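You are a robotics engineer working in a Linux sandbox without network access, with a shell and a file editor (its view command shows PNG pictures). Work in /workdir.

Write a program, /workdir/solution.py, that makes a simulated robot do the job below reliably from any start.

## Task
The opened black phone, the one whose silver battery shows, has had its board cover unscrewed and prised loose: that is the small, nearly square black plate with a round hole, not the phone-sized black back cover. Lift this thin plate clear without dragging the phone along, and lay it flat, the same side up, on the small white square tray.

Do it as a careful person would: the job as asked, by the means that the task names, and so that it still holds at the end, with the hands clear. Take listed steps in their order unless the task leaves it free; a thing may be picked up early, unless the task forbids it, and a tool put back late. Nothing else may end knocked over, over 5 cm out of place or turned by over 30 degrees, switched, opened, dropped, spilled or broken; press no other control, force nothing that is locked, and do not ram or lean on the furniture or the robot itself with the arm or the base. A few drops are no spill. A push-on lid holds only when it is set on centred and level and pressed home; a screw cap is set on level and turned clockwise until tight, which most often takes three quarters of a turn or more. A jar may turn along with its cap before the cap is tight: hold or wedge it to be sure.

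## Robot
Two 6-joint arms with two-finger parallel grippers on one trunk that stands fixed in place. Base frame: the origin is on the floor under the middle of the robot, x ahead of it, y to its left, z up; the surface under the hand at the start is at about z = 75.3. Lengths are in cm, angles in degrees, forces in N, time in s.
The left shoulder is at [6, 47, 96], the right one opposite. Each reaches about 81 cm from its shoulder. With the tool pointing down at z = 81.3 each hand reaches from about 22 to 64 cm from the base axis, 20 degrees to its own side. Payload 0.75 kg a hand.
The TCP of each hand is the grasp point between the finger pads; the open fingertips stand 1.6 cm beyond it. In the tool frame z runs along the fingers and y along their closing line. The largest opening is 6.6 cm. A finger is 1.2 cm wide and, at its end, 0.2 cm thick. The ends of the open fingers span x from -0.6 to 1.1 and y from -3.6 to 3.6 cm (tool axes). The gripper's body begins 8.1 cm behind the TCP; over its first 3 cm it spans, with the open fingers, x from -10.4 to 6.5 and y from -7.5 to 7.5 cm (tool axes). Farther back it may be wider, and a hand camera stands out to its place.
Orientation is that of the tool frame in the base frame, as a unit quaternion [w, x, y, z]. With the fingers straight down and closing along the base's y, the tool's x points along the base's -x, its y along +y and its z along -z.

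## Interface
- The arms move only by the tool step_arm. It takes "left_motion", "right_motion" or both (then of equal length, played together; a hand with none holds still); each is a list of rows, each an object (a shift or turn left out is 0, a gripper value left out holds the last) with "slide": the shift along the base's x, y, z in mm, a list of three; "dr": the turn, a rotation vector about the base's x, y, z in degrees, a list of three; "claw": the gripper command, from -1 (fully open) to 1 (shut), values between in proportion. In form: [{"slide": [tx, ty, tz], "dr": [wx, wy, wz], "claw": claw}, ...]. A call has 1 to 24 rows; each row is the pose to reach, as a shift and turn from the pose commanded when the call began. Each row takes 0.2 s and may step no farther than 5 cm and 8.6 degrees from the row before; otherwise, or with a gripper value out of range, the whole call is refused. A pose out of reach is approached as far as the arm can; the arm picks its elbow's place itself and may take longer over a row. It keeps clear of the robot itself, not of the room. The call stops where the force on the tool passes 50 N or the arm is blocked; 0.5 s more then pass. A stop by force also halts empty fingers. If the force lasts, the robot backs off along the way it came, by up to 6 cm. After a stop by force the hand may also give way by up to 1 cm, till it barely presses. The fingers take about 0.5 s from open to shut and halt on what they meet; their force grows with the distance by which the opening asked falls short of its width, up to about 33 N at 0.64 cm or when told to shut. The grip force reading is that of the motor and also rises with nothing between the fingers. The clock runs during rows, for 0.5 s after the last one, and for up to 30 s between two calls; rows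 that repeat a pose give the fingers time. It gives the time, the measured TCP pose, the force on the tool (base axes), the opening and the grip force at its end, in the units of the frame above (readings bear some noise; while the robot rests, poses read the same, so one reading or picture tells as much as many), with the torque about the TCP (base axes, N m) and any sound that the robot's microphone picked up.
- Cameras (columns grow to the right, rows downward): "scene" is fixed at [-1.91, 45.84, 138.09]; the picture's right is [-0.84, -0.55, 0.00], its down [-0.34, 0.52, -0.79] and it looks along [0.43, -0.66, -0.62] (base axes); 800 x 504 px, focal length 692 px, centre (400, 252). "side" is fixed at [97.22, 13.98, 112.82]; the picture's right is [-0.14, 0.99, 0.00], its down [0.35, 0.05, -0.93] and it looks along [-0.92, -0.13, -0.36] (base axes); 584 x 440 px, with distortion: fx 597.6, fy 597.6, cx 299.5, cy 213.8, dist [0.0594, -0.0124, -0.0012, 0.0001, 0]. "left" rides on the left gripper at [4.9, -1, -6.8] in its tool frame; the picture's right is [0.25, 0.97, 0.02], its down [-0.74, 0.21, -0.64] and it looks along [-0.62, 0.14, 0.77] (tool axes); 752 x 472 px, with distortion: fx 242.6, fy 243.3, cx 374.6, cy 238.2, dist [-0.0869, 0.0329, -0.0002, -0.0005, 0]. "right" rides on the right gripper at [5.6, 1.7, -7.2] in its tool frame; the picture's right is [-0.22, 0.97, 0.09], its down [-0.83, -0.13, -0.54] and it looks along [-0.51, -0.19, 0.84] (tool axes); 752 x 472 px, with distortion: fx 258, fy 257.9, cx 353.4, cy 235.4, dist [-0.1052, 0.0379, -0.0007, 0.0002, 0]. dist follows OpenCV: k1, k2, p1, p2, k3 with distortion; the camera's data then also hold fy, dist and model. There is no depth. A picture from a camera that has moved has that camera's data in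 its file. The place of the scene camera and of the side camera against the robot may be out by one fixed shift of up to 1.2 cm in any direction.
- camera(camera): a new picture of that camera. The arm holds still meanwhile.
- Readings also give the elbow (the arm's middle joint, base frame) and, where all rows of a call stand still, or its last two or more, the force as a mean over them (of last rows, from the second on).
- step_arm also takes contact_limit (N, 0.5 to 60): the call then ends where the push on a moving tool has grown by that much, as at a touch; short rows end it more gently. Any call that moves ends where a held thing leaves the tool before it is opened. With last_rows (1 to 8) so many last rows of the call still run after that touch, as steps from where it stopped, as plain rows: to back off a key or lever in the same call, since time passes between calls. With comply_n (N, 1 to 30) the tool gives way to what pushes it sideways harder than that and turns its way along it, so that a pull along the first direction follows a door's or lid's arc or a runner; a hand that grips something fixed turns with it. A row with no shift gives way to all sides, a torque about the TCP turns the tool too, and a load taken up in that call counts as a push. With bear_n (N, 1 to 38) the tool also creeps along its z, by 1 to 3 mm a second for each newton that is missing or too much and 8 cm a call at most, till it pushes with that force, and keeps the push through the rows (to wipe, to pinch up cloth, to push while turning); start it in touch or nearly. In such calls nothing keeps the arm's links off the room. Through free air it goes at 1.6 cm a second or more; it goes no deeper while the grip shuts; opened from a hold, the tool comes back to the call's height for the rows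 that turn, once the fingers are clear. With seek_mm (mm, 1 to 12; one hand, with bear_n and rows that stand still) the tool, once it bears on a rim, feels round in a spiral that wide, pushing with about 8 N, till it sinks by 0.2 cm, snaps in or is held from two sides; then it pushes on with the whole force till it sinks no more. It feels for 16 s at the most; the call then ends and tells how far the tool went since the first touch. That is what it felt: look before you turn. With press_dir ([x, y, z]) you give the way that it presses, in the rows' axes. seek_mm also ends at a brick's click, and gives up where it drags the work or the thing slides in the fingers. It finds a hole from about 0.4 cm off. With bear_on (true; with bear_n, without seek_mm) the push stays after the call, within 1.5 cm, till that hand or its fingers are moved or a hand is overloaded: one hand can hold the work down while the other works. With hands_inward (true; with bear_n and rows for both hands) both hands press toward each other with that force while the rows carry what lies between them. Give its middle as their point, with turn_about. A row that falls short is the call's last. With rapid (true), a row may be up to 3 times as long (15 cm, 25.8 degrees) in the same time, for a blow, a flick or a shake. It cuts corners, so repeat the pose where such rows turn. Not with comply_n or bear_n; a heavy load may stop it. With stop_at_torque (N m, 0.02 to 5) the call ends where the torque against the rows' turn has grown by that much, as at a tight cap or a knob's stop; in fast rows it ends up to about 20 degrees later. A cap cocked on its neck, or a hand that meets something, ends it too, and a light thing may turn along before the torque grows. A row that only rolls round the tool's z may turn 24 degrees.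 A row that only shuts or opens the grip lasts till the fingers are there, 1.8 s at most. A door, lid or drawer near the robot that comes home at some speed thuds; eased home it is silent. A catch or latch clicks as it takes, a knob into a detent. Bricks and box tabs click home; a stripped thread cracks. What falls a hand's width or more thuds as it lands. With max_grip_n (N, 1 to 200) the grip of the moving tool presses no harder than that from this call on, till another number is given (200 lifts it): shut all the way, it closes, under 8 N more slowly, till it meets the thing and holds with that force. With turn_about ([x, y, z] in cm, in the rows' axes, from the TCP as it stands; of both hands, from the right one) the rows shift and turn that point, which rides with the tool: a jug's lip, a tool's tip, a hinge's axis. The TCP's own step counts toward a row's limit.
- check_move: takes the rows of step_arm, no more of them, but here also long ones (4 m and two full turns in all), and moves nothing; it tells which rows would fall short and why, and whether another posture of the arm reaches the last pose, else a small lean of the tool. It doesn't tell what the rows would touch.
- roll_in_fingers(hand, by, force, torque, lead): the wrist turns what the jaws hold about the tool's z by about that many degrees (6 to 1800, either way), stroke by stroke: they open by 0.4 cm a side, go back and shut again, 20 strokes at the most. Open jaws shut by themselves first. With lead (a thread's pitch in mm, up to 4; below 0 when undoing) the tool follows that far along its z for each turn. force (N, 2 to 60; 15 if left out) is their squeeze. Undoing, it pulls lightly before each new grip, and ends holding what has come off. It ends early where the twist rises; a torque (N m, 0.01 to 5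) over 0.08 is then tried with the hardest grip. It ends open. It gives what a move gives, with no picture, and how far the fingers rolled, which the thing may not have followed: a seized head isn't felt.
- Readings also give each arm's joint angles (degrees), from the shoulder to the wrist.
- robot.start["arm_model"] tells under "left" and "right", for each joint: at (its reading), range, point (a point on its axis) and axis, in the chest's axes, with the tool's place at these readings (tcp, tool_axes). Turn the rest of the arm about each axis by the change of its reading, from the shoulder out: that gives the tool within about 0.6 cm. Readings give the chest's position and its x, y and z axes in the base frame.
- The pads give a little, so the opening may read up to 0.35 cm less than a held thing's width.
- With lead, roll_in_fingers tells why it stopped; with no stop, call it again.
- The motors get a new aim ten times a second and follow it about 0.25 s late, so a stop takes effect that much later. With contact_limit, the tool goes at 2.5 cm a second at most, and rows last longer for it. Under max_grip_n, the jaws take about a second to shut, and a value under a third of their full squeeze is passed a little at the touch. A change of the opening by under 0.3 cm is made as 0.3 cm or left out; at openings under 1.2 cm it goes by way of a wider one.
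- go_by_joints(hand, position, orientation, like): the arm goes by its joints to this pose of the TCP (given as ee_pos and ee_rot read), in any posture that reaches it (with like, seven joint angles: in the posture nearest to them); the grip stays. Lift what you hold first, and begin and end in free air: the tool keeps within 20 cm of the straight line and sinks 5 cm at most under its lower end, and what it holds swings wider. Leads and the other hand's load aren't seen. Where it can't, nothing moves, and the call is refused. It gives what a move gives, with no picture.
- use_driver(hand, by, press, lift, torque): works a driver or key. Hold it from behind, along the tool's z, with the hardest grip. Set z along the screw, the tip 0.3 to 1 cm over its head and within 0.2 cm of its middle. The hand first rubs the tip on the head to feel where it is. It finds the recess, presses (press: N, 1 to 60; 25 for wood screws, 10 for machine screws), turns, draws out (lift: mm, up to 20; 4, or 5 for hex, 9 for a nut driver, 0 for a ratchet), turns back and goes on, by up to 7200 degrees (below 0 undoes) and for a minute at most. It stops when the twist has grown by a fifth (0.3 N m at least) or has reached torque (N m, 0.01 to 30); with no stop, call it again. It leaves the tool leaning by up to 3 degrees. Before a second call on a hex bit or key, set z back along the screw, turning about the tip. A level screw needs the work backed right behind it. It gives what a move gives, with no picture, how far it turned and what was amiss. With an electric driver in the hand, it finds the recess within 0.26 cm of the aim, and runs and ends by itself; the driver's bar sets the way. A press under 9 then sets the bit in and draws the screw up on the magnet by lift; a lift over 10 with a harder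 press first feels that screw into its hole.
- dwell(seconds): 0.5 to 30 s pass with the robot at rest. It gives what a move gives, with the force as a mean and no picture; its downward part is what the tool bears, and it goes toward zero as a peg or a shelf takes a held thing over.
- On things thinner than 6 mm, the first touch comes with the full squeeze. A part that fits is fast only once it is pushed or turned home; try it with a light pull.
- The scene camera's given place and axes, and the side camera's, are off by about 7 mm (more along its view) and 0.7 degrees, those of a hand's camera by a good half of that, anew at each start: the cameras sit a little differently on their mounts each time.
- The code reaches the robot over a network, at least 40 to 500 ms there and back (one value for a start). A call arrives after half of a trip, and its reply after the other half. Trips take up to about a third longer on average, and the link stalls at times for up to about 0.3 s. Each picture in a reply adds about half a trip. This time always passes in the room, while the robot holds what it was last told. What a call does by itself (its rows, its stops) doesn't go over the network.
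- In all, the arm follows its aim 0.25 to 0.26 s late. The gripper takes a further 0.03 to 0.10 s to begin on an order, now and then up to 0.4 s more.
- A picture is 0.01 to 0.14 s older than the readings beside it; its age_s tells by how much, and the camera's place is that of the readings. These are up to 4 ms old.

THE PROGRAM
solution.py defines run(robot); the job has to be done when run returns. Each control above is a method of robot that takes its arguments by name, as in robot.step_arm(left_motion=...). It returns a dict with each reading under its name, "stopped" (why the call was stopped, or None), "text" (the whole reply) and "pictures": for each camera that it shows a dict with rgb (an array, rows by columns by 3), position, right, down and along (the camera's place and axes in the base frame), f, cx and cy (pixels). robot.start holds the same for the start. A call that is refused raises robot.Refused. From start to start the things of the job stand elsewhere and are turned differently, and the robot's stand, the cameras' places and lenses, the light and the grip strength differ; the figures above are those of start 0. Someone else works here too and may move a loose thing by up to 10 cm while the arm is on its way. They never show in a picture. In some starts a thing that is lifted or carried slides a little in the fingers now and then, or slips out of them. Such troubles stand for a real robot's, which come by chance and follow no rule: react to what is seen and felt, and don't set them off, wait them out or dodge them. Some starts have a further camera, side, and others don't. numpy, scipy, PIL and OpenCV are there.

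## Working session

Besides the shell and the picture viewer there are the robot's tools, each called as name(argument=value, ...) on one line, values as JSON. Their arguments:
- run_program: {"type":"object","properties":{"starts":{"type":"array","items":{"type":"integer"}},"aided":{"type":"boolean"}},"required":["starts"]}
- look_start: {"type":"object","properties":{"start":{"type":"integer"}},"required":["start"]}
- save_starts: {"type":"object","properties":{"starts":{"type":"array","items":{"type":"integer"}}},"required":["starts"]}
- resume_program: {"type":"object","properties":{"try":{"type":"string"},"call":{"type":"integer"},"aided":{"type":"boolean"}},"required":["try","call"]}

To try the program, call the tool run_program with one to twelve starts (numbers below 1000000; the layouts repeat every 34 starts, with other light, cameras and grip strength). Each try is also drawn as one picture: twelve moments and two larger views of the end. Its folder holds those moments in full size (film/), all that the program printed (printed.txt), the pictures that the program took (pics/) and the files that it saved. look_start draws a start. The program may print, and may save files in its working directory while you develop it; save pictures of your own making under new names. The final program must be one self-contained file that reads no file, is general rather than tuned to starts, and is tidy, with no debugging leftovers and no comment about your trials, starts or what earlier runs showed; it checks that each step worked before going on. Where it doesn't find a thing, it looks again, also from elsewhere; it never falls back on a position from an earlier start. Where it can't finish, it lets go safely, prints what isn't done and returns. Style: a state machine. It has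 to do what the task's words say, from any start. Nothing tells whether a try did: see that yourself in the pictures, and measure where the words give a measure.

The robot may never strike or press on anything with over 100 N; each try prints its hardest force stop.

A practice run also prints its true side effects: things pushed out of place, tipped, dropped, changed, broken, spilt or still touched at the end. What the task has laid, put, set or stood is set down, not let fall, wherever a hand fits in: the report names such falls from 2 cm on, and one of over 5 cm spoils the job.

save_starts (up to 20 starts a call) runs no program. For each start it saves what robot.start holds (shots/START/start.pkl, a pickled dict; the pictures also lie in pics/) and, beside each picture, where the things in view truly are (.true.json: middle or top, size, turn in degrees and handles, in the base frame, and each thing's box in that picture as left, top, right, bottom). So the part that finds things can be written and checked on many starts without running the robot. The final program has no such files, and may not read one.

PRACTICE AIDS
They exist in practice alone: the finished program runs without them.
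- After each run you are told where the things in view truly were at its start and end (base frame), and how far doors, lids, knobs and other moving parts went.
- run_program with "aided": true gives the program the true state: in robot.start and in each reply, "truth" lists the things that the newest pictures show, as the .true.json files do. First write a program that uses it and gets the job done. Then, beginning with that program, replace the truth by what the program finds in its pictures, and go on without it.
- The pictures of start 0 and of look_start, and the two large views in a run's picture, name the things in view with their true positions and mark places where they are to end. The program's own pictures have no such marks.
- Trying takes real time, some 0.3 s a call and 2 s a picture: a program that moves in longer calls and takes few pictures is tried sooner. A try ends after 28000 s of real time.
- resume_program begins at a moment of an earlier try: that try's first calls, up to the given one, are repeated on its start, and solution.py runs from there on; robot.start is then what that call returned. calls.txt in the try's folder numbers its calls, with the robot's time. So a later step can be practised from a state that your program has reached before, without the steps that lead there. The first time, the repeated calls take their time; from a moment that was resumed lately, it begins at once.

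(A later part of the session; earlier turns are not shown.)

```bash
cd /workdir && ls && wc -l src/*.py && cat build.sh && cat src/a_head.py && cat src/f_job.py
```

```text
__pycache__
ba.py
ba2.py
ba3.py
box.py
build.sh
core.py
core_old.py
covertop.npy
d.py
dev_tail.txt
devlib.txt
e.py
ed.py
exp_head.txt
fing.py
fing2.py
geo.py
lg.py
off.py
pics
poses0.pkl
poses1.pkl
runs
sheet.py
short.py
shots
solution.py
src
st.py
start0
t1.py
t2.py
t3.py
t4.pkl
t4.py
t5.py
t6.py
t7.py
t8.py
t9.py
t_coarse.py
t_j.py
t_marks.py
tools_tab.py
v
   75 src/a_head.py
  311 src/b_vision.py
   64 src/c_find.py
  231 src/d_arm.py
   94 src/e_plan.py
  356 src/f_job.py
 1131 total
cd /workdir; cat src/*.py > core.py; cat dev_tail.txt >> core.py
"""Lift the loose board cover off the opened phone and lay it on the white tray.

The plate is pinched across its short side with the very ends of the fingers.
The arm's readings are too coarse for that, so every fine move is steered by the
hand camera, which sees fingertips, plate, battery and tray in the same picture.
The hand leans about its closing line as far as the arm's reach demands.

Lengths are in cm and angles in degrees. A pose is a 4 x 4 matrix.
"""
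import collections
import contextlib
import itertools

import cv2
import numpy as np
from numpy.linalg import inv, norm
from scipy.ndimage import map_coordinates, maximum_filter
from scipy.optimize import least_squares
from scipy.spatial.transform import Rotation

UP = np.array([0.0, 0.0, 1.0])
DESK_GUESS = 75.3                 # only where the search begins; the cameras measure the height
PLATE_SIZE = (6.72, 5.25)
PLATE_THICKNESS = 0.12
LABEL_SIZE = (5.2, 6.05)          # the silver face of the battery
LABEL_BESIDE_PLATE = (-0.5, -6.19)
TRAY_SIZE = (7.8, 8.9)
RIDGE_HEIGHT = 0.2                # of the four low ridges on the tray
SEAT_HEIGHT = 0.85                # of the plate on the phone, over the desk
CLUTTER_HEIGHT = 10.0             # of what may stand at the back of the desk
WORKSPACE_MIDDLE = (42, 0)
WORKSPACE = (32, 100)             # half sizes of the searched part of the desk

# What shows on the plate's upper face, in the plate's frame (the battery lies toward -y):
# x, y, z, half size, and shapes (x offset, y offset, width, height or None if round, brightness).
SCREW_HOLE = [(0, 0, 0.38, None, 0.45), (0, 0, 0.22, None, 0.1)]
MARKS = [
    (-0.12, -1.36, 0.02, 0.8, [(0, 0, 1.27, None, 1), (-0.66, 0, 0.2, 0.45, 1),
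                               (0.03, 0, 0.52, 0.48, 0.25), (0.03, -0.07, 0.48, 0.32, 0.85)]),
    (-2.075, -1.24, 0.04, 0.33, [(0, 0, 0.41, 0.32, 0.9)]),
    (-1.515, -1.515, 0.04, 0.48, [(0, 0, 0.35, 0.76, 0.65)]),
    (-2.18, 2.23, 0.02, 0.36, [(x, 0, 0.15, 0.41, 0.8) for x in (-0.12, 0.12)]),
    (1.91, 2.23, 0.02, 0.45, [(x, 0, 0.15, 0.41, 0.8) for x in (-0.25, 0, 0.25)]),
    (0.275, 1.57, 0.0, 0.25, [(0, 0, 0.2, None, 0.7)]),
    (0.76, -2.215, 0.0, 0.3, [(0, 0.09, 0.15, 0.17, 0.5), (0, -0.07, 0.3, 0.17, 0.5)]),
    (-2.06, 0.77, 0.055, 0.48, [(0, 0, 0.82, None, 0.1), (0, 0, 0.6, None, 0.38)]),
    (-2.06, -0.32, 0.055, 0.38, [(0, 0, 0.62, None, 0.1), (0, 0, 0.47, None, 0.42)]),
    (-2.80, 2.265, 0.0, 0.28, SCREW_HOLE),
    (0.37, 2.265, 0.0, 0.28, SCREW_HOLE),
    (2.755, 2.265, 0.0, 0.28, SCREW_HOLE),
    (2.76, 0.43, 0.0, 0.28, SCREW_HOLE),
    (2.96, -2.30, 0.0, 0.28, SCREW_HOLE),
    (0.18, -2.30, 0.0, 0.28, SCREW_HOLE),
    (-2.99, -2.30, 0.0, 0.28, SCREW_HOLE),
    (-3.0, 0.43, 0.0, 0.28, SCREW_HOLE),
]
RING = np.array(MARKS[0][:2])
BLACK = 0.22

TIP_X = (0.88, -0.18)             # the corners of a fingertip, in the tool frame
TIP_Z = 1.6
# The outer corners of the hand's body, in the tool frame.
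HAND = [(x, side * y, z) for side in (-1, 1) for x, y, z in
        [(-8.7, 2.2, -10), (-10.4, 2.2, -12.2), (-2.7, 7.5, -8.1), (2.7, 7.5, -8.1), (-3, 5, -5), (6.5, 3, -6.5)]]
DECK_FRONT, DECK_TOP = 17.5, 84.6  # the slab that the arms stand on
REACH = 58.7                      # from shoulder to wrist, with the elbow still bent
SHOULDER = np.eye(6)[1]
PARKED = np.array([0, -17, 110, 0, 87, 0])

OPEN_TO_TAKE, PINCH, OPEN_TO_LEAVE = 5.75, 4.7, 5.7
RECESS = 2.74                     # where a fingertip fits between the plate and the phone's rim
PINCH_FORCE = 10
CARRY_HEIGHT = 2.6                # over the desk
HOVER = 0.6
MAX_VISITS = 20


# ---------------------------------------------------------------- the job

class GiveUp(Exception):
    """The job can't be finished."""


class LostSight(Exception):
    """The thing that the hand holds or steers for isn't where it was."""


class Job:
    """A state machine: each state is a method that does one step, checks it and returns the next state.

    survey -> approach -> touch -> pinch -> lift -> carry -> set_down -> release -> inspect -> withdraw

    Where one grip doesn't serve both places, carry leads by way of rest to a new approach.
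    Any trouble leads to back_off, which finds the step to go on with.
    """

    def __init__(self, robot):
        self.robot = robot
        self.arms = [Arm(robot, name) for name in ("right", "left")]
        self.fixed_cameras = [name for name in ("scene", "side") if name in robot.start["pictures"]]
        self.desk = Desk(self.arms)
        self.arm = self.grip = None
        self.plate = None                 # where it was last seen
        self.held = None                  # its pose in the tool frame, while it is held
        self.laid = None                  # how it is to lie, in the tray's frame
        self.searched = []                # places where a close look didn't find it
        self.on_phone = True
        self.roll = 0.45                  # the finger on the battery is to touch first; misses adjust this
        self.visits = collections.Counter()

    def run(self):
        state = self.survey
        try:
            while state:
                self.visits[state] += 1
                log("==", state.__name__, max(a.reply["clock"] for a in self.arms))  #DBG
                if self.visits[state] > MAX_VISITS:
                    raise GiveUp(f"the step '{state.__name__}' came up too often")
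                try:
                    state = state()
                except (Blocked, LostSight) as trouble:
                    log("trouble", repr(trouble))  #DBG
                    if isinstance(trouble, Blocked) and self.arm and (self.held is None or self.gripping()):
                        self.desk.bumps.append(self.arm.pose)
                    state = self.back_off
            print("Done: the board cover lies flat on the tray.")
        except (GiveUp, self.robot.Refused) as reason:
            self.let_go()
            print(f"Not done: the board cover isn't known to lie flat on the tray; {reason}.")

    # ------------------------------------------------------------ states

    def survey(self):
        """Find plate and tray from afar."""
        desk, best, plate = self.desk, 0.75, None
        top = flat(*WORKSPACE_MIDDLE, desk.height)
        for view in self.wide_views():
            tray = find_tray(view, top, WORKSPACE) if desk.tray is None else None
            if tray is not None:
                desk.tray = flat(*tray[:2, 3], desk.height, yaw_of(tray))
            for on_phone in {self.on_phone, False}:
                for score, pose, _ in search_plate(view, top @ flat(0, 0, 0.5), WORKSPACE, on_phone):
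                    score -= 0.1 * (on_phone != self.on_phone)
                    if score > best and all(apart(pose, place) > 3 for place in self.searched):
                        best, plate = score, pose
            log("survey", show(plate), best, show(desk.tray), find_tray.info)  #DBG
            if best > 0.9 and desk.tray is not None:
                break
        if plate is None or desk.tray is None:
            raise GiveUp(f"no camera shows the {'board cover' if plate is None else 'tray'}")
        self.plate = plate
        return self.approach

    def approach(self):
        """Bring the hand that serves best over the plate, and see the plate from there."""
        self.arm, self.grip = arm, grip = self.choose_grip()
        for other in self.arms:
            if other is not arm:
                other.park()
        if arm.opening < arm.full_opening - 0.1:
            arm.jaws(arm.full_opening)
        for shift in ((0, 0, 0), (0, 0, 5), (4, 0, 5), (-4, 0, 5)):
            lookout = grip.lookout(arm, self.plate @ flat(*shift))
            if lookout is not None:
                arm.go(lookout - 4 * SHOULDER)
                arm.go(lookout)
            view = arm.look_and_calibrate()
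            seen = find_plate(view, self.plate, 18)
            log("seen", show(seen))  #DBG
            if seen is not None and arm.calibrated:
                break
        else:
            self.searched += [self.plate] if seen is None else []
            arm.park()
            return self.survey
        expected, self.plate = self.plate, arm.level_by(seen)
        view.pose = arm.pose @ arm.eye
        if self.lies_on_tray(view):
            return self.withdraw
        chosen, better = self.choose_grip()
        if apart(self.plate, expected) > 4 or (chosen, better.end) != (arm, grip.end):
            return self.approach
        self.grip = better
        return self.touch

    def touch(self):
        """Set the fingertips down, level, on either side of the plate."""
        arm, held = self.arm, inv(self.grip.tool)

        def locate():
            seen = follow_plate(arm.look(), self.plate)
            if seen is None or apart(seen, self.plate) > 2.5:
                raise LostSight
            self.plate = arm.level_by(seen)
            return self.plate @ frame(turn((self.roll, 0, 0)), (0, self.on_phone * (RECESS - arm.opening / 2), 0))

        if abs(arm.opening - OPEN_TO_TAKE) > 0.2:
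            arm.jaws(OPEN_TO_TAKE)
        if (arm.pose @ held - self.plate)[2, 3] > 4:
            arm.go(arm.posture(self.plate @ self.grip.tool) - SHOULDER * 3 / arm.lever())
        miss = arm.land(held, locate, (0.5, 0.06, 1, 0.25, 3, 1.2), 0.6)
        astride = abs(miss[1]) < (0.11 if self.on_phone else 0.2)
        return self.pinch if astride and abs(miss[3]) < 0.5 else self.back_off

    def pinch(self):
        """Close on the plate's edges. If a finger rides over it instead, roll that finger lower next time."""
        arm = self.arm
        arm.jaws(PINCH)
        seen = follow_plate(arm.look(), self.plate)
        if seen is None:
            raise LostSight
        self.plate, offset = seen, inv(arm.pose @ inv(self.grip.tool)) @ seen
        log("pinch", arm.opening, arm.reply[arm.name + "_grip_force"], offset[:3, 3], turn_vector(offset))  #DBG
        self.note_seat()
        if self.gripping():
            self.held = inv(self.grip.tool)
            return self.lift
        self.roll = np.clip(self.roll - 0.6 * np.sign(offset[1, 3]) * (abs(offset[1, 3]) > 0.1), -1.8, 1.8)
        return self.back_off

    def lift(self):
        """Lift the plate clear, and see that it came and that the phone stayed."""
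        self.arm.rise(self.desk.height + CARRY_HEIGHT - self.plate[2, 3])
        view = self.look_past_plate()
        if self.on_phone:
            label = find_label(view, self.desk.seat)
            log("label", show(label), show(self.plate))  #DBG
            if label is not None and self.plate[2, 3] - label[2, 3] < 0.6:
                self.put_down()
                return self.back_off
            self.on_phone = False
        return self.carry

    def carry(self):
        """Take the plate on in short stages, level and low over the desk, with a look before each."""
        arm, desk = self.arm, self.desk
        for _ in range(40):
            self.look_for_tray()
            laying = desk.plan_laying(arm, self.grip, arm.joints)
            if laying is None:
                return self.rest
            goal = self.at_carrying_height(arm.posture(laying.plate @ self.grip.tool))
            stages = max(apart(arm.pose, arm.forward(goal)[0]) / 4, norm(goal - arm.joints) / 25)
            log("carry", show(arm.pose @ self.held), arm.opening, laying.cost, laying.on_tray)  #DBG
            if stages < 0.4:
                self.laid = inv(desk.tray) @ laying.plate
                return self.set_down if laying.on_tray else self.rest
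            arm.go(self.at_carrying_height(arm.joints + (goal - arm.joints) / np.ceil(stages)), 2.0)
        raise GiveUp("the arm doesn't get to the tray")

    def rest(self):
        """Lay the plate on the desk, to take it anew with a grip that serves the tray."""
        self.desk.rests += 1
        self.put_down()
        self.arm.rise(3)
        if self.desk.rests > 3:
            raise GiveUp("no grip serves the tray")
        return self.approach

    def set_down(self):
        """Steer the plate over the middle of the tray and lower it until it rests.

        The plate may hide the tray for part of the way down; then the last sighting holds.
        """
        desk = self.desk

        def locate():
            seen = find_tray(self.look_past_plate(), desk.tray, 14)
            log("tray", show(seen), find_tray.info)  #DBG
            if seen is not None:
                shift, twist = apart(seen, desk.tray), wrap(yaw_of(seen) - yaw_of(desk.tray), 180)
                desk.tray = flat(*seen[:3, 3], yaw_of(desk.tray) + twist)
                if shift > 3 or abs(twist) > 15:
                    raise LostSight
            return desk.tray @ self.laid

        self.arm.land(self.held, locate, (0.2, 0.2, 1, 1.5, 2.5, 2), 0.3)
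        return self.release

    def release(self):
        """Open the fingers a little, draw them up, and see that nothing came along."""
        arm, self.held = self.arm, None
        for opening in (OPEN_TO_LEAVE, OPEN_TO_LEAVE - 0.3, OPEN_TO_LEAVE + 0.3):
            arm.jaws(opening)
            arm.rise(1.5)
            seen = follow_plate(arm.look(), self.plate)
            if seen is None or (arm.pose - seen @ self.grip.tool)[2, 3] > 0.3:
                return self.inspect
            arm.lower()
        raise GiveUp("it doesn't come off the fingers")

    def inspect(self):
        """See from above that the plate lies flat on the tray; if not, it is taken up again."""
        self.arm.rise(5)
        view = self.arm.look()
        seen = follow_plate(view, self.plate)
        if seen is not None:
            self.plate = seen
            if self.lies_on_tray(view):
                return self.withdraw
        if self.visits[self.release] > 3:
            raise GiveUp("after several layings it isn't seen in the tray's middle")
        return self.approach

    def withdraw(self):
        """Take the hand well away."""
        self.arm.rise(8)
        return None

    def back_off(self):
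        """After a miss, a slip, a stop or a loss of sight: get clear, and go on from what the hand then holds."""
        arm, desk = self.arm, self.desk
        if len(desk.bumps) > 3:
            raise GiveUp("the hand keeps meeting something")
        if arm is None:
            return self.survey
        if self.held is not None and self.gripping():
            arm.rise(desk.height + CARRY_HEIGHT - (arm.pose @ self.held)[2, 3])
            return self.carry
        self.held = None
        arm.jaws(OPEN_TO_TAKE)
        arm.rise(max(desk.height + 4.2 - arm.pose[2, 3], 1))
        seen = find_plate(arm.look(), flat(*arm.pose[:2, 3], desk.height + 0.5), 18)
        log("seen", show(seen))  #DBG
        if seen is None:
            self.plate = flat(*self.plate[:2, 3], desk.height + 0.5, yaw_of(self.plate))
            return self.approach
        self.plate, tool = seen, seen @ self.grip.tool
        if apart(seen, desk.tray) < 1.5:
            return self.inspect
        beneath = apart(tool, arm.pose) < 2.5 and norm(turn_vector(tool @ inv(arm.pose))) < 12
        return self.touch if beneath and arm.reach(tool)[0] < 1 and desk.hazard(tool) < 4 else self.approach

    # ------------------------------------------------------------ seeing

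    def wide_views(self):
        """Ever more views of the desk: as things stand, with the arms folded away, then from the hands."""
        for name in self.fixed_cameras[:1]:
            yield View(take_picture(self.robot, name))
        for arm in self.arms:
            arm.park()
        for name in self.fixed_cameras:
            yield View(take_picture(self.robot, name))
        for arm, inward in zip(self.arms, (1, -1)):
            for bearing in (55, 15, -30):
                arm.go(np.array([inward * bearing, 15, 70, 0, 80, 0]))
                yield arm.look()
            arm.park()

    def look_past_plate(self):
        """Look, make sure of the plate in the fingers, and give the view with both blanked out."""
        arm = self.arm
        view = arm.look()
        seen = follow_plate(view, arm.pose @ self.held)
        if seen is None or not self.gripping():
            raise LostSight
        offset = inv(arm.pose @ self.held) @ seen
        log("in hand", (self.grip.tool @ inv(arm.pose) @ seen)[:3, 3], turn_vector(self.grip.tool @ inv(arm.pose) @ seen), arm.opening, arm.reply["clock"])  #DBG
        self.held[:] = self.held @ flat(*offset[:2, 3], 0, yaw_of(offset))
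        self.plate = seen
        hide_fingers(view, arm.pose, arm.opening)
        hide_plate(view, seen)
        return view

    def look_for_tray(self):
        """With the plate in hand, see where the tray stands now. The fixed cameras tell only of a large shift."""
        desk = self.desk
        last = flat(*desk.tray[:2, 3], desk.height + 0.1, yaw_of(desk.tray))
        for name in (None, *self.fixed_cameras):
            seen = find_tray(View(take_picture(self.robot, name)) if name else self.look_past_plate(), last, 14)
            log("tray by", name, show(seen), find_tray.info)  #DBG
            if seen is not None:
                close = not name and apart(seen, self.plate) < 10
                if not name or apart(seen, last) > 4:
                    desk.tray = flat(*seen[:2, 3], (seen if close else last)[2, 3], yaw_of(seen))
                return

    def lies_on_tray(self, view):
        """Whether this view shows the plate lying flat about the middle of the tray."""
        hide_fingers(view, self.arm.pose, self.arm.opening)
        hide_plate(view, self.plate)
        tray = find_tray(view, self.desk.tray, 14)
        if tray is None:
            return False
        self.desk.tray = flat(*tray[:3, 3], yaw_of(tray))
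        if apart(self.plate, tray) < 3: log("final", (inv(tray) @ self.plate)[:3, 3], turn_vector(inv(tray) @ self.plate))  #DBG
        return apart(self.plate, tray) < 1 and tilt_of(inv(tray) @ self.plate) < 5

    def gripping(self):
        return PINCH + 0.25 < self.arm.opening < PLATE_SIZE[1] + 0.2

    def note_seat(self):
        if self.on_phone:
            self.desk.seat, self.desk.height = self.plate, self.plate[2, 3] - SEAT_HEIGHT

    # ------------------------------------------------------------ handling

    def choose_grip(self):
        self.note_seat()
        choice = self.desk.plan_taking(self.plate, self.grip and (self.arm, self.grip.end))
        if choice is None:
            raise GiveUp("the arms don't reach from the board cover to the tray")
        log("grip", choice[0].name, choice[1].end, choice[1].lean)  #DBG
        return choice

    def at_carrying_height(self, joints):
        """The joint angles near the given ones that hold the plate level at carrying height."""
        plate = self.arm.forward(joints, self.held)[0]
        level = flat(*plate[:2, 3], self.desk.height + CARRY_HEIGHT, yaw_of(plate))
        exact = self.arm.inverse(level @ inv(self.held), joints)
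        return joints if exact is None else exact

    def put_down(self):
        """Set the plate down where it is."""
        self.arm.lower()
        self.plate, self.held = self.arm.pose @ self.held, None
        self.arm.jaws(OPEN_TO_LEAVE)

    def let_go(self):
        """Leave everything lying and take the hand away."""
        if self.held is not None:
            with contextlib.suppress(Blocked, self.robot.Refused):
                self.put_down()
        for _ in range(3 if self.arm else 0):
            with contextlib.suppress(Blocked, self.robot.Refused):
                self.arm.rise(10)
                break


def run(robot):
    Job(robot).run()
```

```bash
cd /workdir && cat src/b_vision.py src/c_find.py
```

```text
# ---------------------------------------------------------------- geometry

def frame(rotation=np.eye(3), origin=(0, 0, 0)):
    pose = np.eye(4)
    pose[:3, :3], pose[:3, 3] = rotation, origin
    return pose


def turn(vector):
    return Rotation.from_rotvec(vector, degrees=True).as_matrix()


def turn_vector(rotation):
    return Rotation.from_matrix(rotation[:3, :3]).as_rotvec(degrees=True)


def flat(x, y, z=0.0, yaw=0.0):
    return frame(turn(UP * yaw), (x, y, z))


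def apply(pose, points):
    return np.asarray(points, float) @ pose[:3, :3].T + pose[:3, 3]


def unit(vectors):
    return vectors / norm(vectors, axis=-1, keepdims=True)


def yaw_of(pose):
    return np.degrees(np.arctan2(pose[1, 0], pose[0, 0]))


def tilt_of(pose):
    return np.degrees(np.arccos(np.clip(pose[2, 2], -1, 1)))


def apart(one, other):
    return norm((one - other)[:2, 3])


def wrap(angle, period=360.0):
    return (angle + period / 2) % period - period / 2


def grid(half_x, half_y, per_cm):
    """Points of the plane z = 0, rows along y and columns along x."""
    nx, ny = round(half_x * per_cm), round(half_y * per_cm)
    x, y = np.meshgrid(np.arange(-nx, nx + 1), np.arange(-ny, ny + 1))
    return np.stack([x, y, 0 * x], -1) / per_cm


# ---------------------------------------------------------------- vision

def blur(image, sigma):
    return cv2.GaussianBlur(np.float32(image), (0, 0), sigma)


def sample(image, pixels):
    """The image at these (column, row) places; NaN outside it."""
    return map_coordinates(image, [pixels[..., 1], pixels[..., 0]], order=1, cval=np.nan)


def peaks(score, spacing, count):
    """(row, column) of the highest local maxima."""
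    spots = np.argwhere((score == maximum_filter(score, spacing)) & (score > 0))
    return spots[np.argsort(-score[tuple(spots.T)])[:count]]


class View:
    """One picture and its camera, which stands at `pose` or else where the picture says."""

    def __init__(self, picture, pose=None):
        self.grey = np.float32(picture["rgb"]).mean(2)
        axes = Rotation.from_matrix(np.transpose([picture["right"], picture["down"], picture["along"]]))
        self.pose = frame(axes.as_matrix(), picture["position"]) if pose is None else pose
        self.focal = np.array([picture["f"], picture.get("fy", picture["f"])])
        self.centre = np.array([picture["cx"], picture["cy"]]) - 0.5
        self.distortion = picture.get("dist", (0, 0, 0, 0, 0))

    def pixels(self, points):
        seen = apply(inv(self.pose), points)
        depth = np.maximum(seen[..., 2], 1e-3)
        x, y = seen[..., 0] / depth, seen[..., 1] / depth
        k1, k2, p1, p2, k3 = self.distortion
        r2 = x * x + y * y
        radial = 1 + r2 * (k1 + r2 * (k2 + r2 * k3))
        bent = np.stack([x * radial + 2 * p1 * x * y + p2 * (r2 + 2 * x * x),
                         y * radial + p1 * (r2 + 2 * y * y) + 2 * p2 * x * y], -1)
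        in_lens = r2 < 2 * np.sum((self.centre / self.focal) ** 2)
        return np.where(in_lens[..., None], bent * self.focal + self.centre, -99.0)

    def pixels_per_cm(self, point):
        return self.focal[0] / max(apply(inv(self.pose), point)[2], 3.0)

    def hide(self, polygon):
        """Mark what lies within these pixels as unseen."""
        cv2.fillPoly(self.grey, [np.int32(np.rint(polygon))], np.nan)

    def top_view(self, plane, half_x, half_y, per_cm):
        """The picture redrawn as seen square on to a plane; NaN where it shows nothing."""
        shrink = self.pixels_per_cm(plane[:3, 3]) / per_cm
        smooth = blur(self.grey, np.clip(0.4 * shrink, 0.3, 2.0))
        return sample(smooth, self.pixels(apply(plane, grid(half_x, half_y, per_cm))))


def draw_plate(points, on_phone=False):
    """How bright the plate, and the battery beside it, are at points of the plate's frame."""
    shapes = [(x + dx, y + dy, *rest) for x, y, _, _, parts in MARKS for dx, dy, *rest in parts]
    if on_phone:
        shapes.append((*LABEL_BESIDE_PLATE, *LABEL_SIZE, 1))
    image = np.full(points.shape[:-1], BLACK, np.float32)
    pixel = points[0, 1, 0] - points[0, 0, 0]
    for x, y, width, height, brightness in shapes:
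        dx, dy = abs(points[..., 0] - x), abs(points[..., 1] - y)
        inside = width / 2 - np.hypot(dx, dy) if height is None else np.minimum(width / 2 - dx, height / 2 - dy)
        image += np.clip(0.5 + inside / pixel, 0, 1) * (brightness - image)
    return image


def search_plate(view, plane, reach, on_phone):
    """Rough poses of the plate within reach of the plane's origin, as (score, pose, scale), best first."""
    per_cm, reach = 8, np.broadcast_to(reach, 2)
    top = view.top_view(plane, *reach, per_cm)
    filled = np.nan_to_num(top, nan=255.0)
    radius = norm(grid(1.2, 1.2, per_cm), axis=-1)
    ring, around = [cv2.filter2D(filled, -1, np.float32(mask / mask.sum()))
                    for mask in (radius < 0.55, (radius > 0.85) & (radius < 1.2))]
    points = grid(3.1, 3.9, per_cm) + (0, -1.5, 0) if on_phone else grid(3.1, 2.45, per_cm)
    pattern = blur(draw_plate(points, on_phone), 1.5)[::2, ::2].ravel()
    offsets = (points[::2, ::2, :2] - RING).reshape(-1, 2)
    trials = list(itertools.product(range(0, 360, 5), (0.9, 1.0, 1.1)))
    spread = np.array([offsets @ turn(UP * yaw)[:2, :2].T * size * per_cm for yaw, size in trials])
    smooth, found = blur(top, 1.1), []
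    for row, column in peaks((ring - 1.4 * around) / (ring + 30), 9, 25):
        seen = sample(smooth, spread + (column, row))
        shown = np.isfinite(seen)
        count = shown.sum(1, keepdims=True) + 1e-6
        a, b = [(v - (v * shown).sum(1, keepdims=True) / count) * shown for v in (np.nan_to_num(seen), pattern)]
        score = (a * b).sum(1) / (norm(a, axis=1) * norm(b, axis=1) + 1e-6) * (shown.mean(1) > 0.9)
        yaw, size = trials[score.argmax()]
        pose = plane @ flat(*np.array([column, row]) / per_cm - reach, 0, yaw)
        found.append((score.max(), pose @ flat(*-RING), size))
    return sorted(found, key=lambda item: -item[0])


def solve_pose(pose, misfit, up, slack):
    """The pose near `pose` with the least pixel misfit and a z within about `slack` degrees of `up`."""
    def moved(change):
        return pose @ frame(turn(10 * change[3:]), change[:3])

    def residuals(change):
        trial = moved(change)
        error = misfit(trial).ravel()
        softened = np.sign(error) * np.sqrt(np.log1p((error / 0.4) ** 2))
        return np.r_[softened, np.degrees(np.cross(trial[:3, 2], up)) / slack, change[:3] / (5, 5, 1)]

    return moved(least_squares(residuals, np.zeros(6), max_nfev=40).x)


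def fit_plate(view, pose, up=UP, slack=4.0):
    """The plate's exact pose from the marks on its face, or None if too few of them match."""
    per_cm, half = 30, 4.5
    drawing = draw_plate(grid(half, half, per_cm))
    for play in (15, 7, 4):
        sharpness = view.pixels_per_cm(pose[:3, 3])
        pattern = blur(drawing, 0.9 * per_cm / sharpness)
        top = np.nan_to_num(view.top_view(pose, half, half, per_cm))
        marks, seen = [], []
        for x, y, z, size, _ in MARKS:
            column, row, n = round((x + half) * per_cm), round((y + half) * per_cm), round(size * per_cm)
            match = cv2.matchTemplate(
                top[row - n - play:row + n + play + 1, column - n - play:column + n + play + 1],
                pattern[row - n:row + n + 1, column - n:column + n + 1], cv2.TM_CCOEFF_NORMED)
            _, best, _, (i, j) = cv2.minMaxLoc(match)
            if best > 0.6 and 0 < i < 2 * play and 0 < j < 2 * play:
                di, dj = [(c - a) / (2 * (2 * b - a - c) + 1e-9)
                          for a, b, c in (match[j, i - 1:i + 2], match[j - 1:j + 2, i])]
                marks.append((x, y, z))
                seen.append((x + (i + di - play) / per_cm, y + (j + dj - play) / per_cm, 0))
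        if len(marks) < 6:
            return None
        seen = view.pixels(apply(pose, seen))
        pose = solve_pose(pose, lambda trial: view.pixels(apply(trial, marks)) - seen, up, slack)
    agreeing = norm(view.pixels(apply(pose, marks)) - seen, axis=1) < 1.2
    fit_plate.info = (marks, seen, agreeing)  #DBG
    return pose if agreeing.sum() >= 7 else None


def search_rectangle(view, plane, reach, size):
    """Rough poses of a bright, even rectangle on a darker ground, as (score, pose), best first."""
    per_cm, reach = 3, np.broadcast_to(reach, 2) + 6
    top = view.top_view(plane, *reach, per_cm)
    shown, top = np.float32(np.isfinite(top)), np.nan_to_num(top)

    def total(image, mask):
        return cv2.filter2D(image, -1, np.float32(mask / mask.sum()), borderType=cv2.BORDER_CONSTANT)

    points = grid(7.5, 7.5, per_cm)
    yaws, scores = range(0, 180, 9), []
    for yaw in yaws:
        beyond = np.max(abs(points @ turn(UP * yaw))[..., :2] - np.array(size) / 2, axis=-1)
        face, rim, border = beyond < -0.3, (beyond > -0.9) & (beyond < -0.2), (beyond > 0.2) & (beyond < 0.9)
        shares = [total(shown, mask) + 1e-3 for mask in (face, rim, border)]
        mean, inner, outer = [total(top, mask) / share for mask, share in zip((face, rim, border), shares)]
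        uneven = np.sqrt(np.maximum(total(top * top, face) / shares[0] - mean * mean, 0))
        scores.append((inner - outer - 0.7 * uneven) / (mean + 40) * np.clip(2 * np.min(shares, 0), 0, 1))
    best, which = np.max(scores, 0), np.argmax(scores, 0)
    return [(best[row, column], plane @ flat(*np.array([column, row]) / per_cm - reach, 0, yaws[which[row, column]]))
            for row, column in peaks(best, 4 * per_cm, 5)]


def find_edges(view, image, points, outward, play, either_way=False):
    """The sharpest fall in brightness within `play` cm of each point, going outward.

    Gives its pixel, the unit direction of the search in the picture, and the brightness before and after it.
    """
    start = view.pixels(points)
    way = view.pixels(points + 0.01 * outward) - start + 1e-9
    limit = np.clip(norm(way, axis=1) * 100 * play, 2.5, 30)
    way, steps = unit(way), np.arange(-33, 33.01, 0.25)
    profile = sample(image, start[:, None] + steps[:, None] * way[:, None])
    fall = np.nan_to_num(np.roll(profile, 3, 1) - np.roll(profile, -3, 1))
    fall = abs(fall) if either_way else fall
    index = np.where(abs(steps) <= limit[:, None], fall, -1e9).argmax(1)
    rows = np.arange(len(start))
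    near = index[:, None] + np.arange(-6, 7)
    weight = np.maximum(fall[rows[:, None], near] - 0.5 * fall[rows, index][:, None], 1e-6)
    offset = (weight * steps[near]).sum(1) / weight.sum(1)
    before, after = np.nan_to_num([profile[rows, index - 9], profile[rows, index + 9]])
    return start + offset[:, None] * way, before * (after > 0), after * (before > 0)


def across(view, points, along):
    """Unit normals, in the picture, of the lines that run through the points in these directions."""
    way = unit(view.pixels(points + 0.01 * along) - view.pixels(points) + 1e-9)
    return np.stack([way[:, 1], -way[:, 0]], -1)


def fit_rectangle(view, pose, size, plays, up=UP, slack=4.0):
    """The exact pose of a bright rectangle, and for each side the shares that match and that are in view."""
    outward = np.repeat([[1.0, 0, 0], [-1, 0, 0], [0, 1, 0], [0, -1, 0]], 24, axis=0)
    along = np.cross(UP, outward)
    outline = (outward + along * np.tile(np.linspace(-0.86, 0.86, 24), 4)[:, None]) * (*size, 0) / 2
    image = blur(view.grey, 0.6)
    for play in plays:
        points = apply(pose, outline)
        edge, inner, outer = find_edges(view, image, points, outward @ pose[:3, :3].T, play)
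        normal = across(view, points, along @ pose[:3, :3].T)
        clear = (inner > 1.3 * outer + 10) & (inner > 0.55 * np.percentile(inner, 85))
        if clear.sum() < 20:
            return pose, np.zeros(4), np.ones(4)

        def misfit(trial):
            return ((view.pixels(apply(trial, outline)) - edge) * normal).sum(1) * clear

        pose = solve_pose(pose, misfit, up, slack)
    return pose, (clear & (abs(misfit(pose)) < 0.8)).reshape(4, -1).mean(1), (inner > 0).reshape(4, -1).mean(1)


def finger_outline(opening):
    """Points on the outline of both fingers' ends and its direction there, in the tool frame."""
    points, along = [], []
    for side in (-1, 1):
        near, far = [np.array([x, side * opening / 2, TIP_Z]) for x in TIP_X]
        for corner, way, steps in ((near, far - near, np.linspace(0.2, 0.8, 12)),
                                   (far, (-0.327, 0.084 * side, -1), np.linspace(0.25, 3, 20)),
                                   (near, (0.172, 0.515 * side, -1), np.linspace(0.2, 1.5, 16))):
            points += [corner + step * np.array(way) for step in steps]
            along += [way] * len(steps)
    return np.array(points), unit(np.array(along))


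def fit_fingers(views, opening):
    """Where the fingers show against where they are read, as a pose in the tool frame, or None.

    The views are of one hand camera, in the tool frame, with the jaws at the same opening.
    """
    points, along = finger_outline(opening)
    camera = views[0]
    normal = across(camera, points, along)
    sight = unit((0, 0, TIP_Z) - camera.pose[:3, 3])
    aside = unit(np.cross((0, 1, 0), sight))
    steps = np.arange(-1.2, 1.21, 0.05)
    shifts = np.array(list(itertools.product(steps, steps, np.arange(-1.5, 1.51, 0.15))))
    shifts = shifts @ np.array([aside, np.cross(sight, aside), sight])
    places = np.rint(camera.pixels(points + shifts[:, None])).astype(int)
    columns, rows = np.moveaxis(np.clip(places, 0, np.array(camera.grey.shape[::-1]) - 1), -1, 0)
    images, score = [blur(view.grey, 0.9) for view in views], 0
    for image in images:
        down, right = [slope[rows, columns] for slope in np.gradient(image)]
        step = abs(right * normal[:, 0] + down * normal[:, 1])
        score = score + (step / (step + 2 * abs(right * normal[:, 1] - down * normal[:, 0]) + 2)).mean(1)
    rough = points + shifts[score.argmax()]
    sideways = unit(np.cross(along, rough - camera.pose[:3, 3]))
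    edge, before, after = map(np.array, zip(*[find_edges(camera, image, rough, sideways, 0.08, True)
                                              for image in images]))
    clear = abs(before - after) > 8

    def offset(change):
        return frame(turn(change[3:]), change[:3])

    def misfit(change):
        return ((camera.pixels(apply(offset(change), points)) - edge) * normal).sum(-1) * clear

    change = least_squares(lambda c: np.r_[misfit(c).ravel(), 2 * c[3:]], np.r_[shifts[score.argmax()], 0, 0, 0],
                           loss="soft_l1", f_scale=0.4).x
    shown = (clear & (abs(misfit(change)) < 0.8)).any(0).reshape(2, -1).mean(1)
    fit_fingers.info = (change, shown)  #DBG
    return offset(change) if shown.min() > 0.7 else None


def hide_fingers(view, tool, opening):
    points, _ = finger_outline(opening)
    for pixels in view.pixels(apply(tool, points)).reshape(2, -1, 2):
        far, near = pixels[12:32], pixels[32:]
        view.hide([edge[0] + share * (edge[-1] - edge[0])
                   for edge, share in ((near, 20), (near, -0.2), (far, -0.1), (far, 20))])


def hide_plate(view, plate):
    corners = np.array([(1, 1, 0), (1, -1, 0), (-1, -1, 0), (-1, 1, 0)]) * (*PLATE_SIZE, 0) * 0.51
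    view.hide(view.pixels(apply(plate, corners)))


def find_plate(view, plane, reach):
    """The plate's exact pose in a close view, or None."""
    eye = view.pose[:3, 3]
    for on_phone in (False, True):
        for score, pose, size in search_plate(view, plane, reach, on_phone)[:3]:
            if score > 0.55:
                pose = fit_plate(view, frame(pose[:3, :3], eye + (pose[:3, 3] - eye) / size))
                if pose is not None:
                    return pose
    return None


def follow_plate(view, guess):
    """The plate's exact pose, at or near where it is expected, or None."""
    pose = fit_plate(view, guess)
    return find_plate(view, guess, 14) if pose is None else pose


def find_label(view, seat):
    """The pose of the battery's face beside the plate's seat, or None if it isn't there."""
    guess = seat @ flat(*LABEL_BESIDE_PLATE, -PLATE_THICKNESS)
    pose, matching, shown = fit_rectangle(view, guess, LABEL_SIZE, (0.6, 0.25, 0.1))
    return pose if matching.sum() > max(1.2, 0.6 * shown.sum()) else None


def rate_tray(view, guess, last):
    """How much like the tray the thing near the guess is (0 if unlike), and its exact pose.

    Three of its sides must show, or two that meet if it stands about where it was last seen.
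    """
    pose, matching, shown = fit_rectangle(view, guess, TRAY_SIZE, (1.0, 0.4, 0.15))
    sides = (matching > 0.1).reshape(2, 2).sum(1)
    unmoved = apart(pose, last) < 2.5 and abs(wrap(yaw_of(pose) - yaw_of(last), 180)) < 8
    seen, expected = [norm(p[:3, 3] - view.pose[:3, 3]) for p in (pose, guess)]
    wrong_size = abs(seen - expected) / (0.06 * expected + 1.5)
    share = matching.sum() / shown.sum()
    if (sides.min() == 0 or sides.sum() + unmoved < 3 or matching.sum() < 1.2 - 0.3 * unmoved
            or share < 0.72 or wrong_size > 1 or tilt_of(pose) > 9):
        return 0, pose
    return share + 0.05 * (matching.sum() + unmoved) - 0.2 * wrong_size - tilt_of(pose) / 50, pose


def find_tray(view, plane, reach):
    """The tray's pose within reach of the plane's origin, or None."""
    guesses = [plane] + [pose for score, pose in search_rectangle(view, plane, reach, TRAY_SIZE) if score > 0.1]
    rating, pose = max((rate_tray(view, guess @ flat(0, 0, 0, yaw), plane) for guess in guesses for yaw in (0, 90)),
                       key=lambda item: item[0])
    find_tray.info = rating  #DBG
    return pose if rating > 0.72 else None
```

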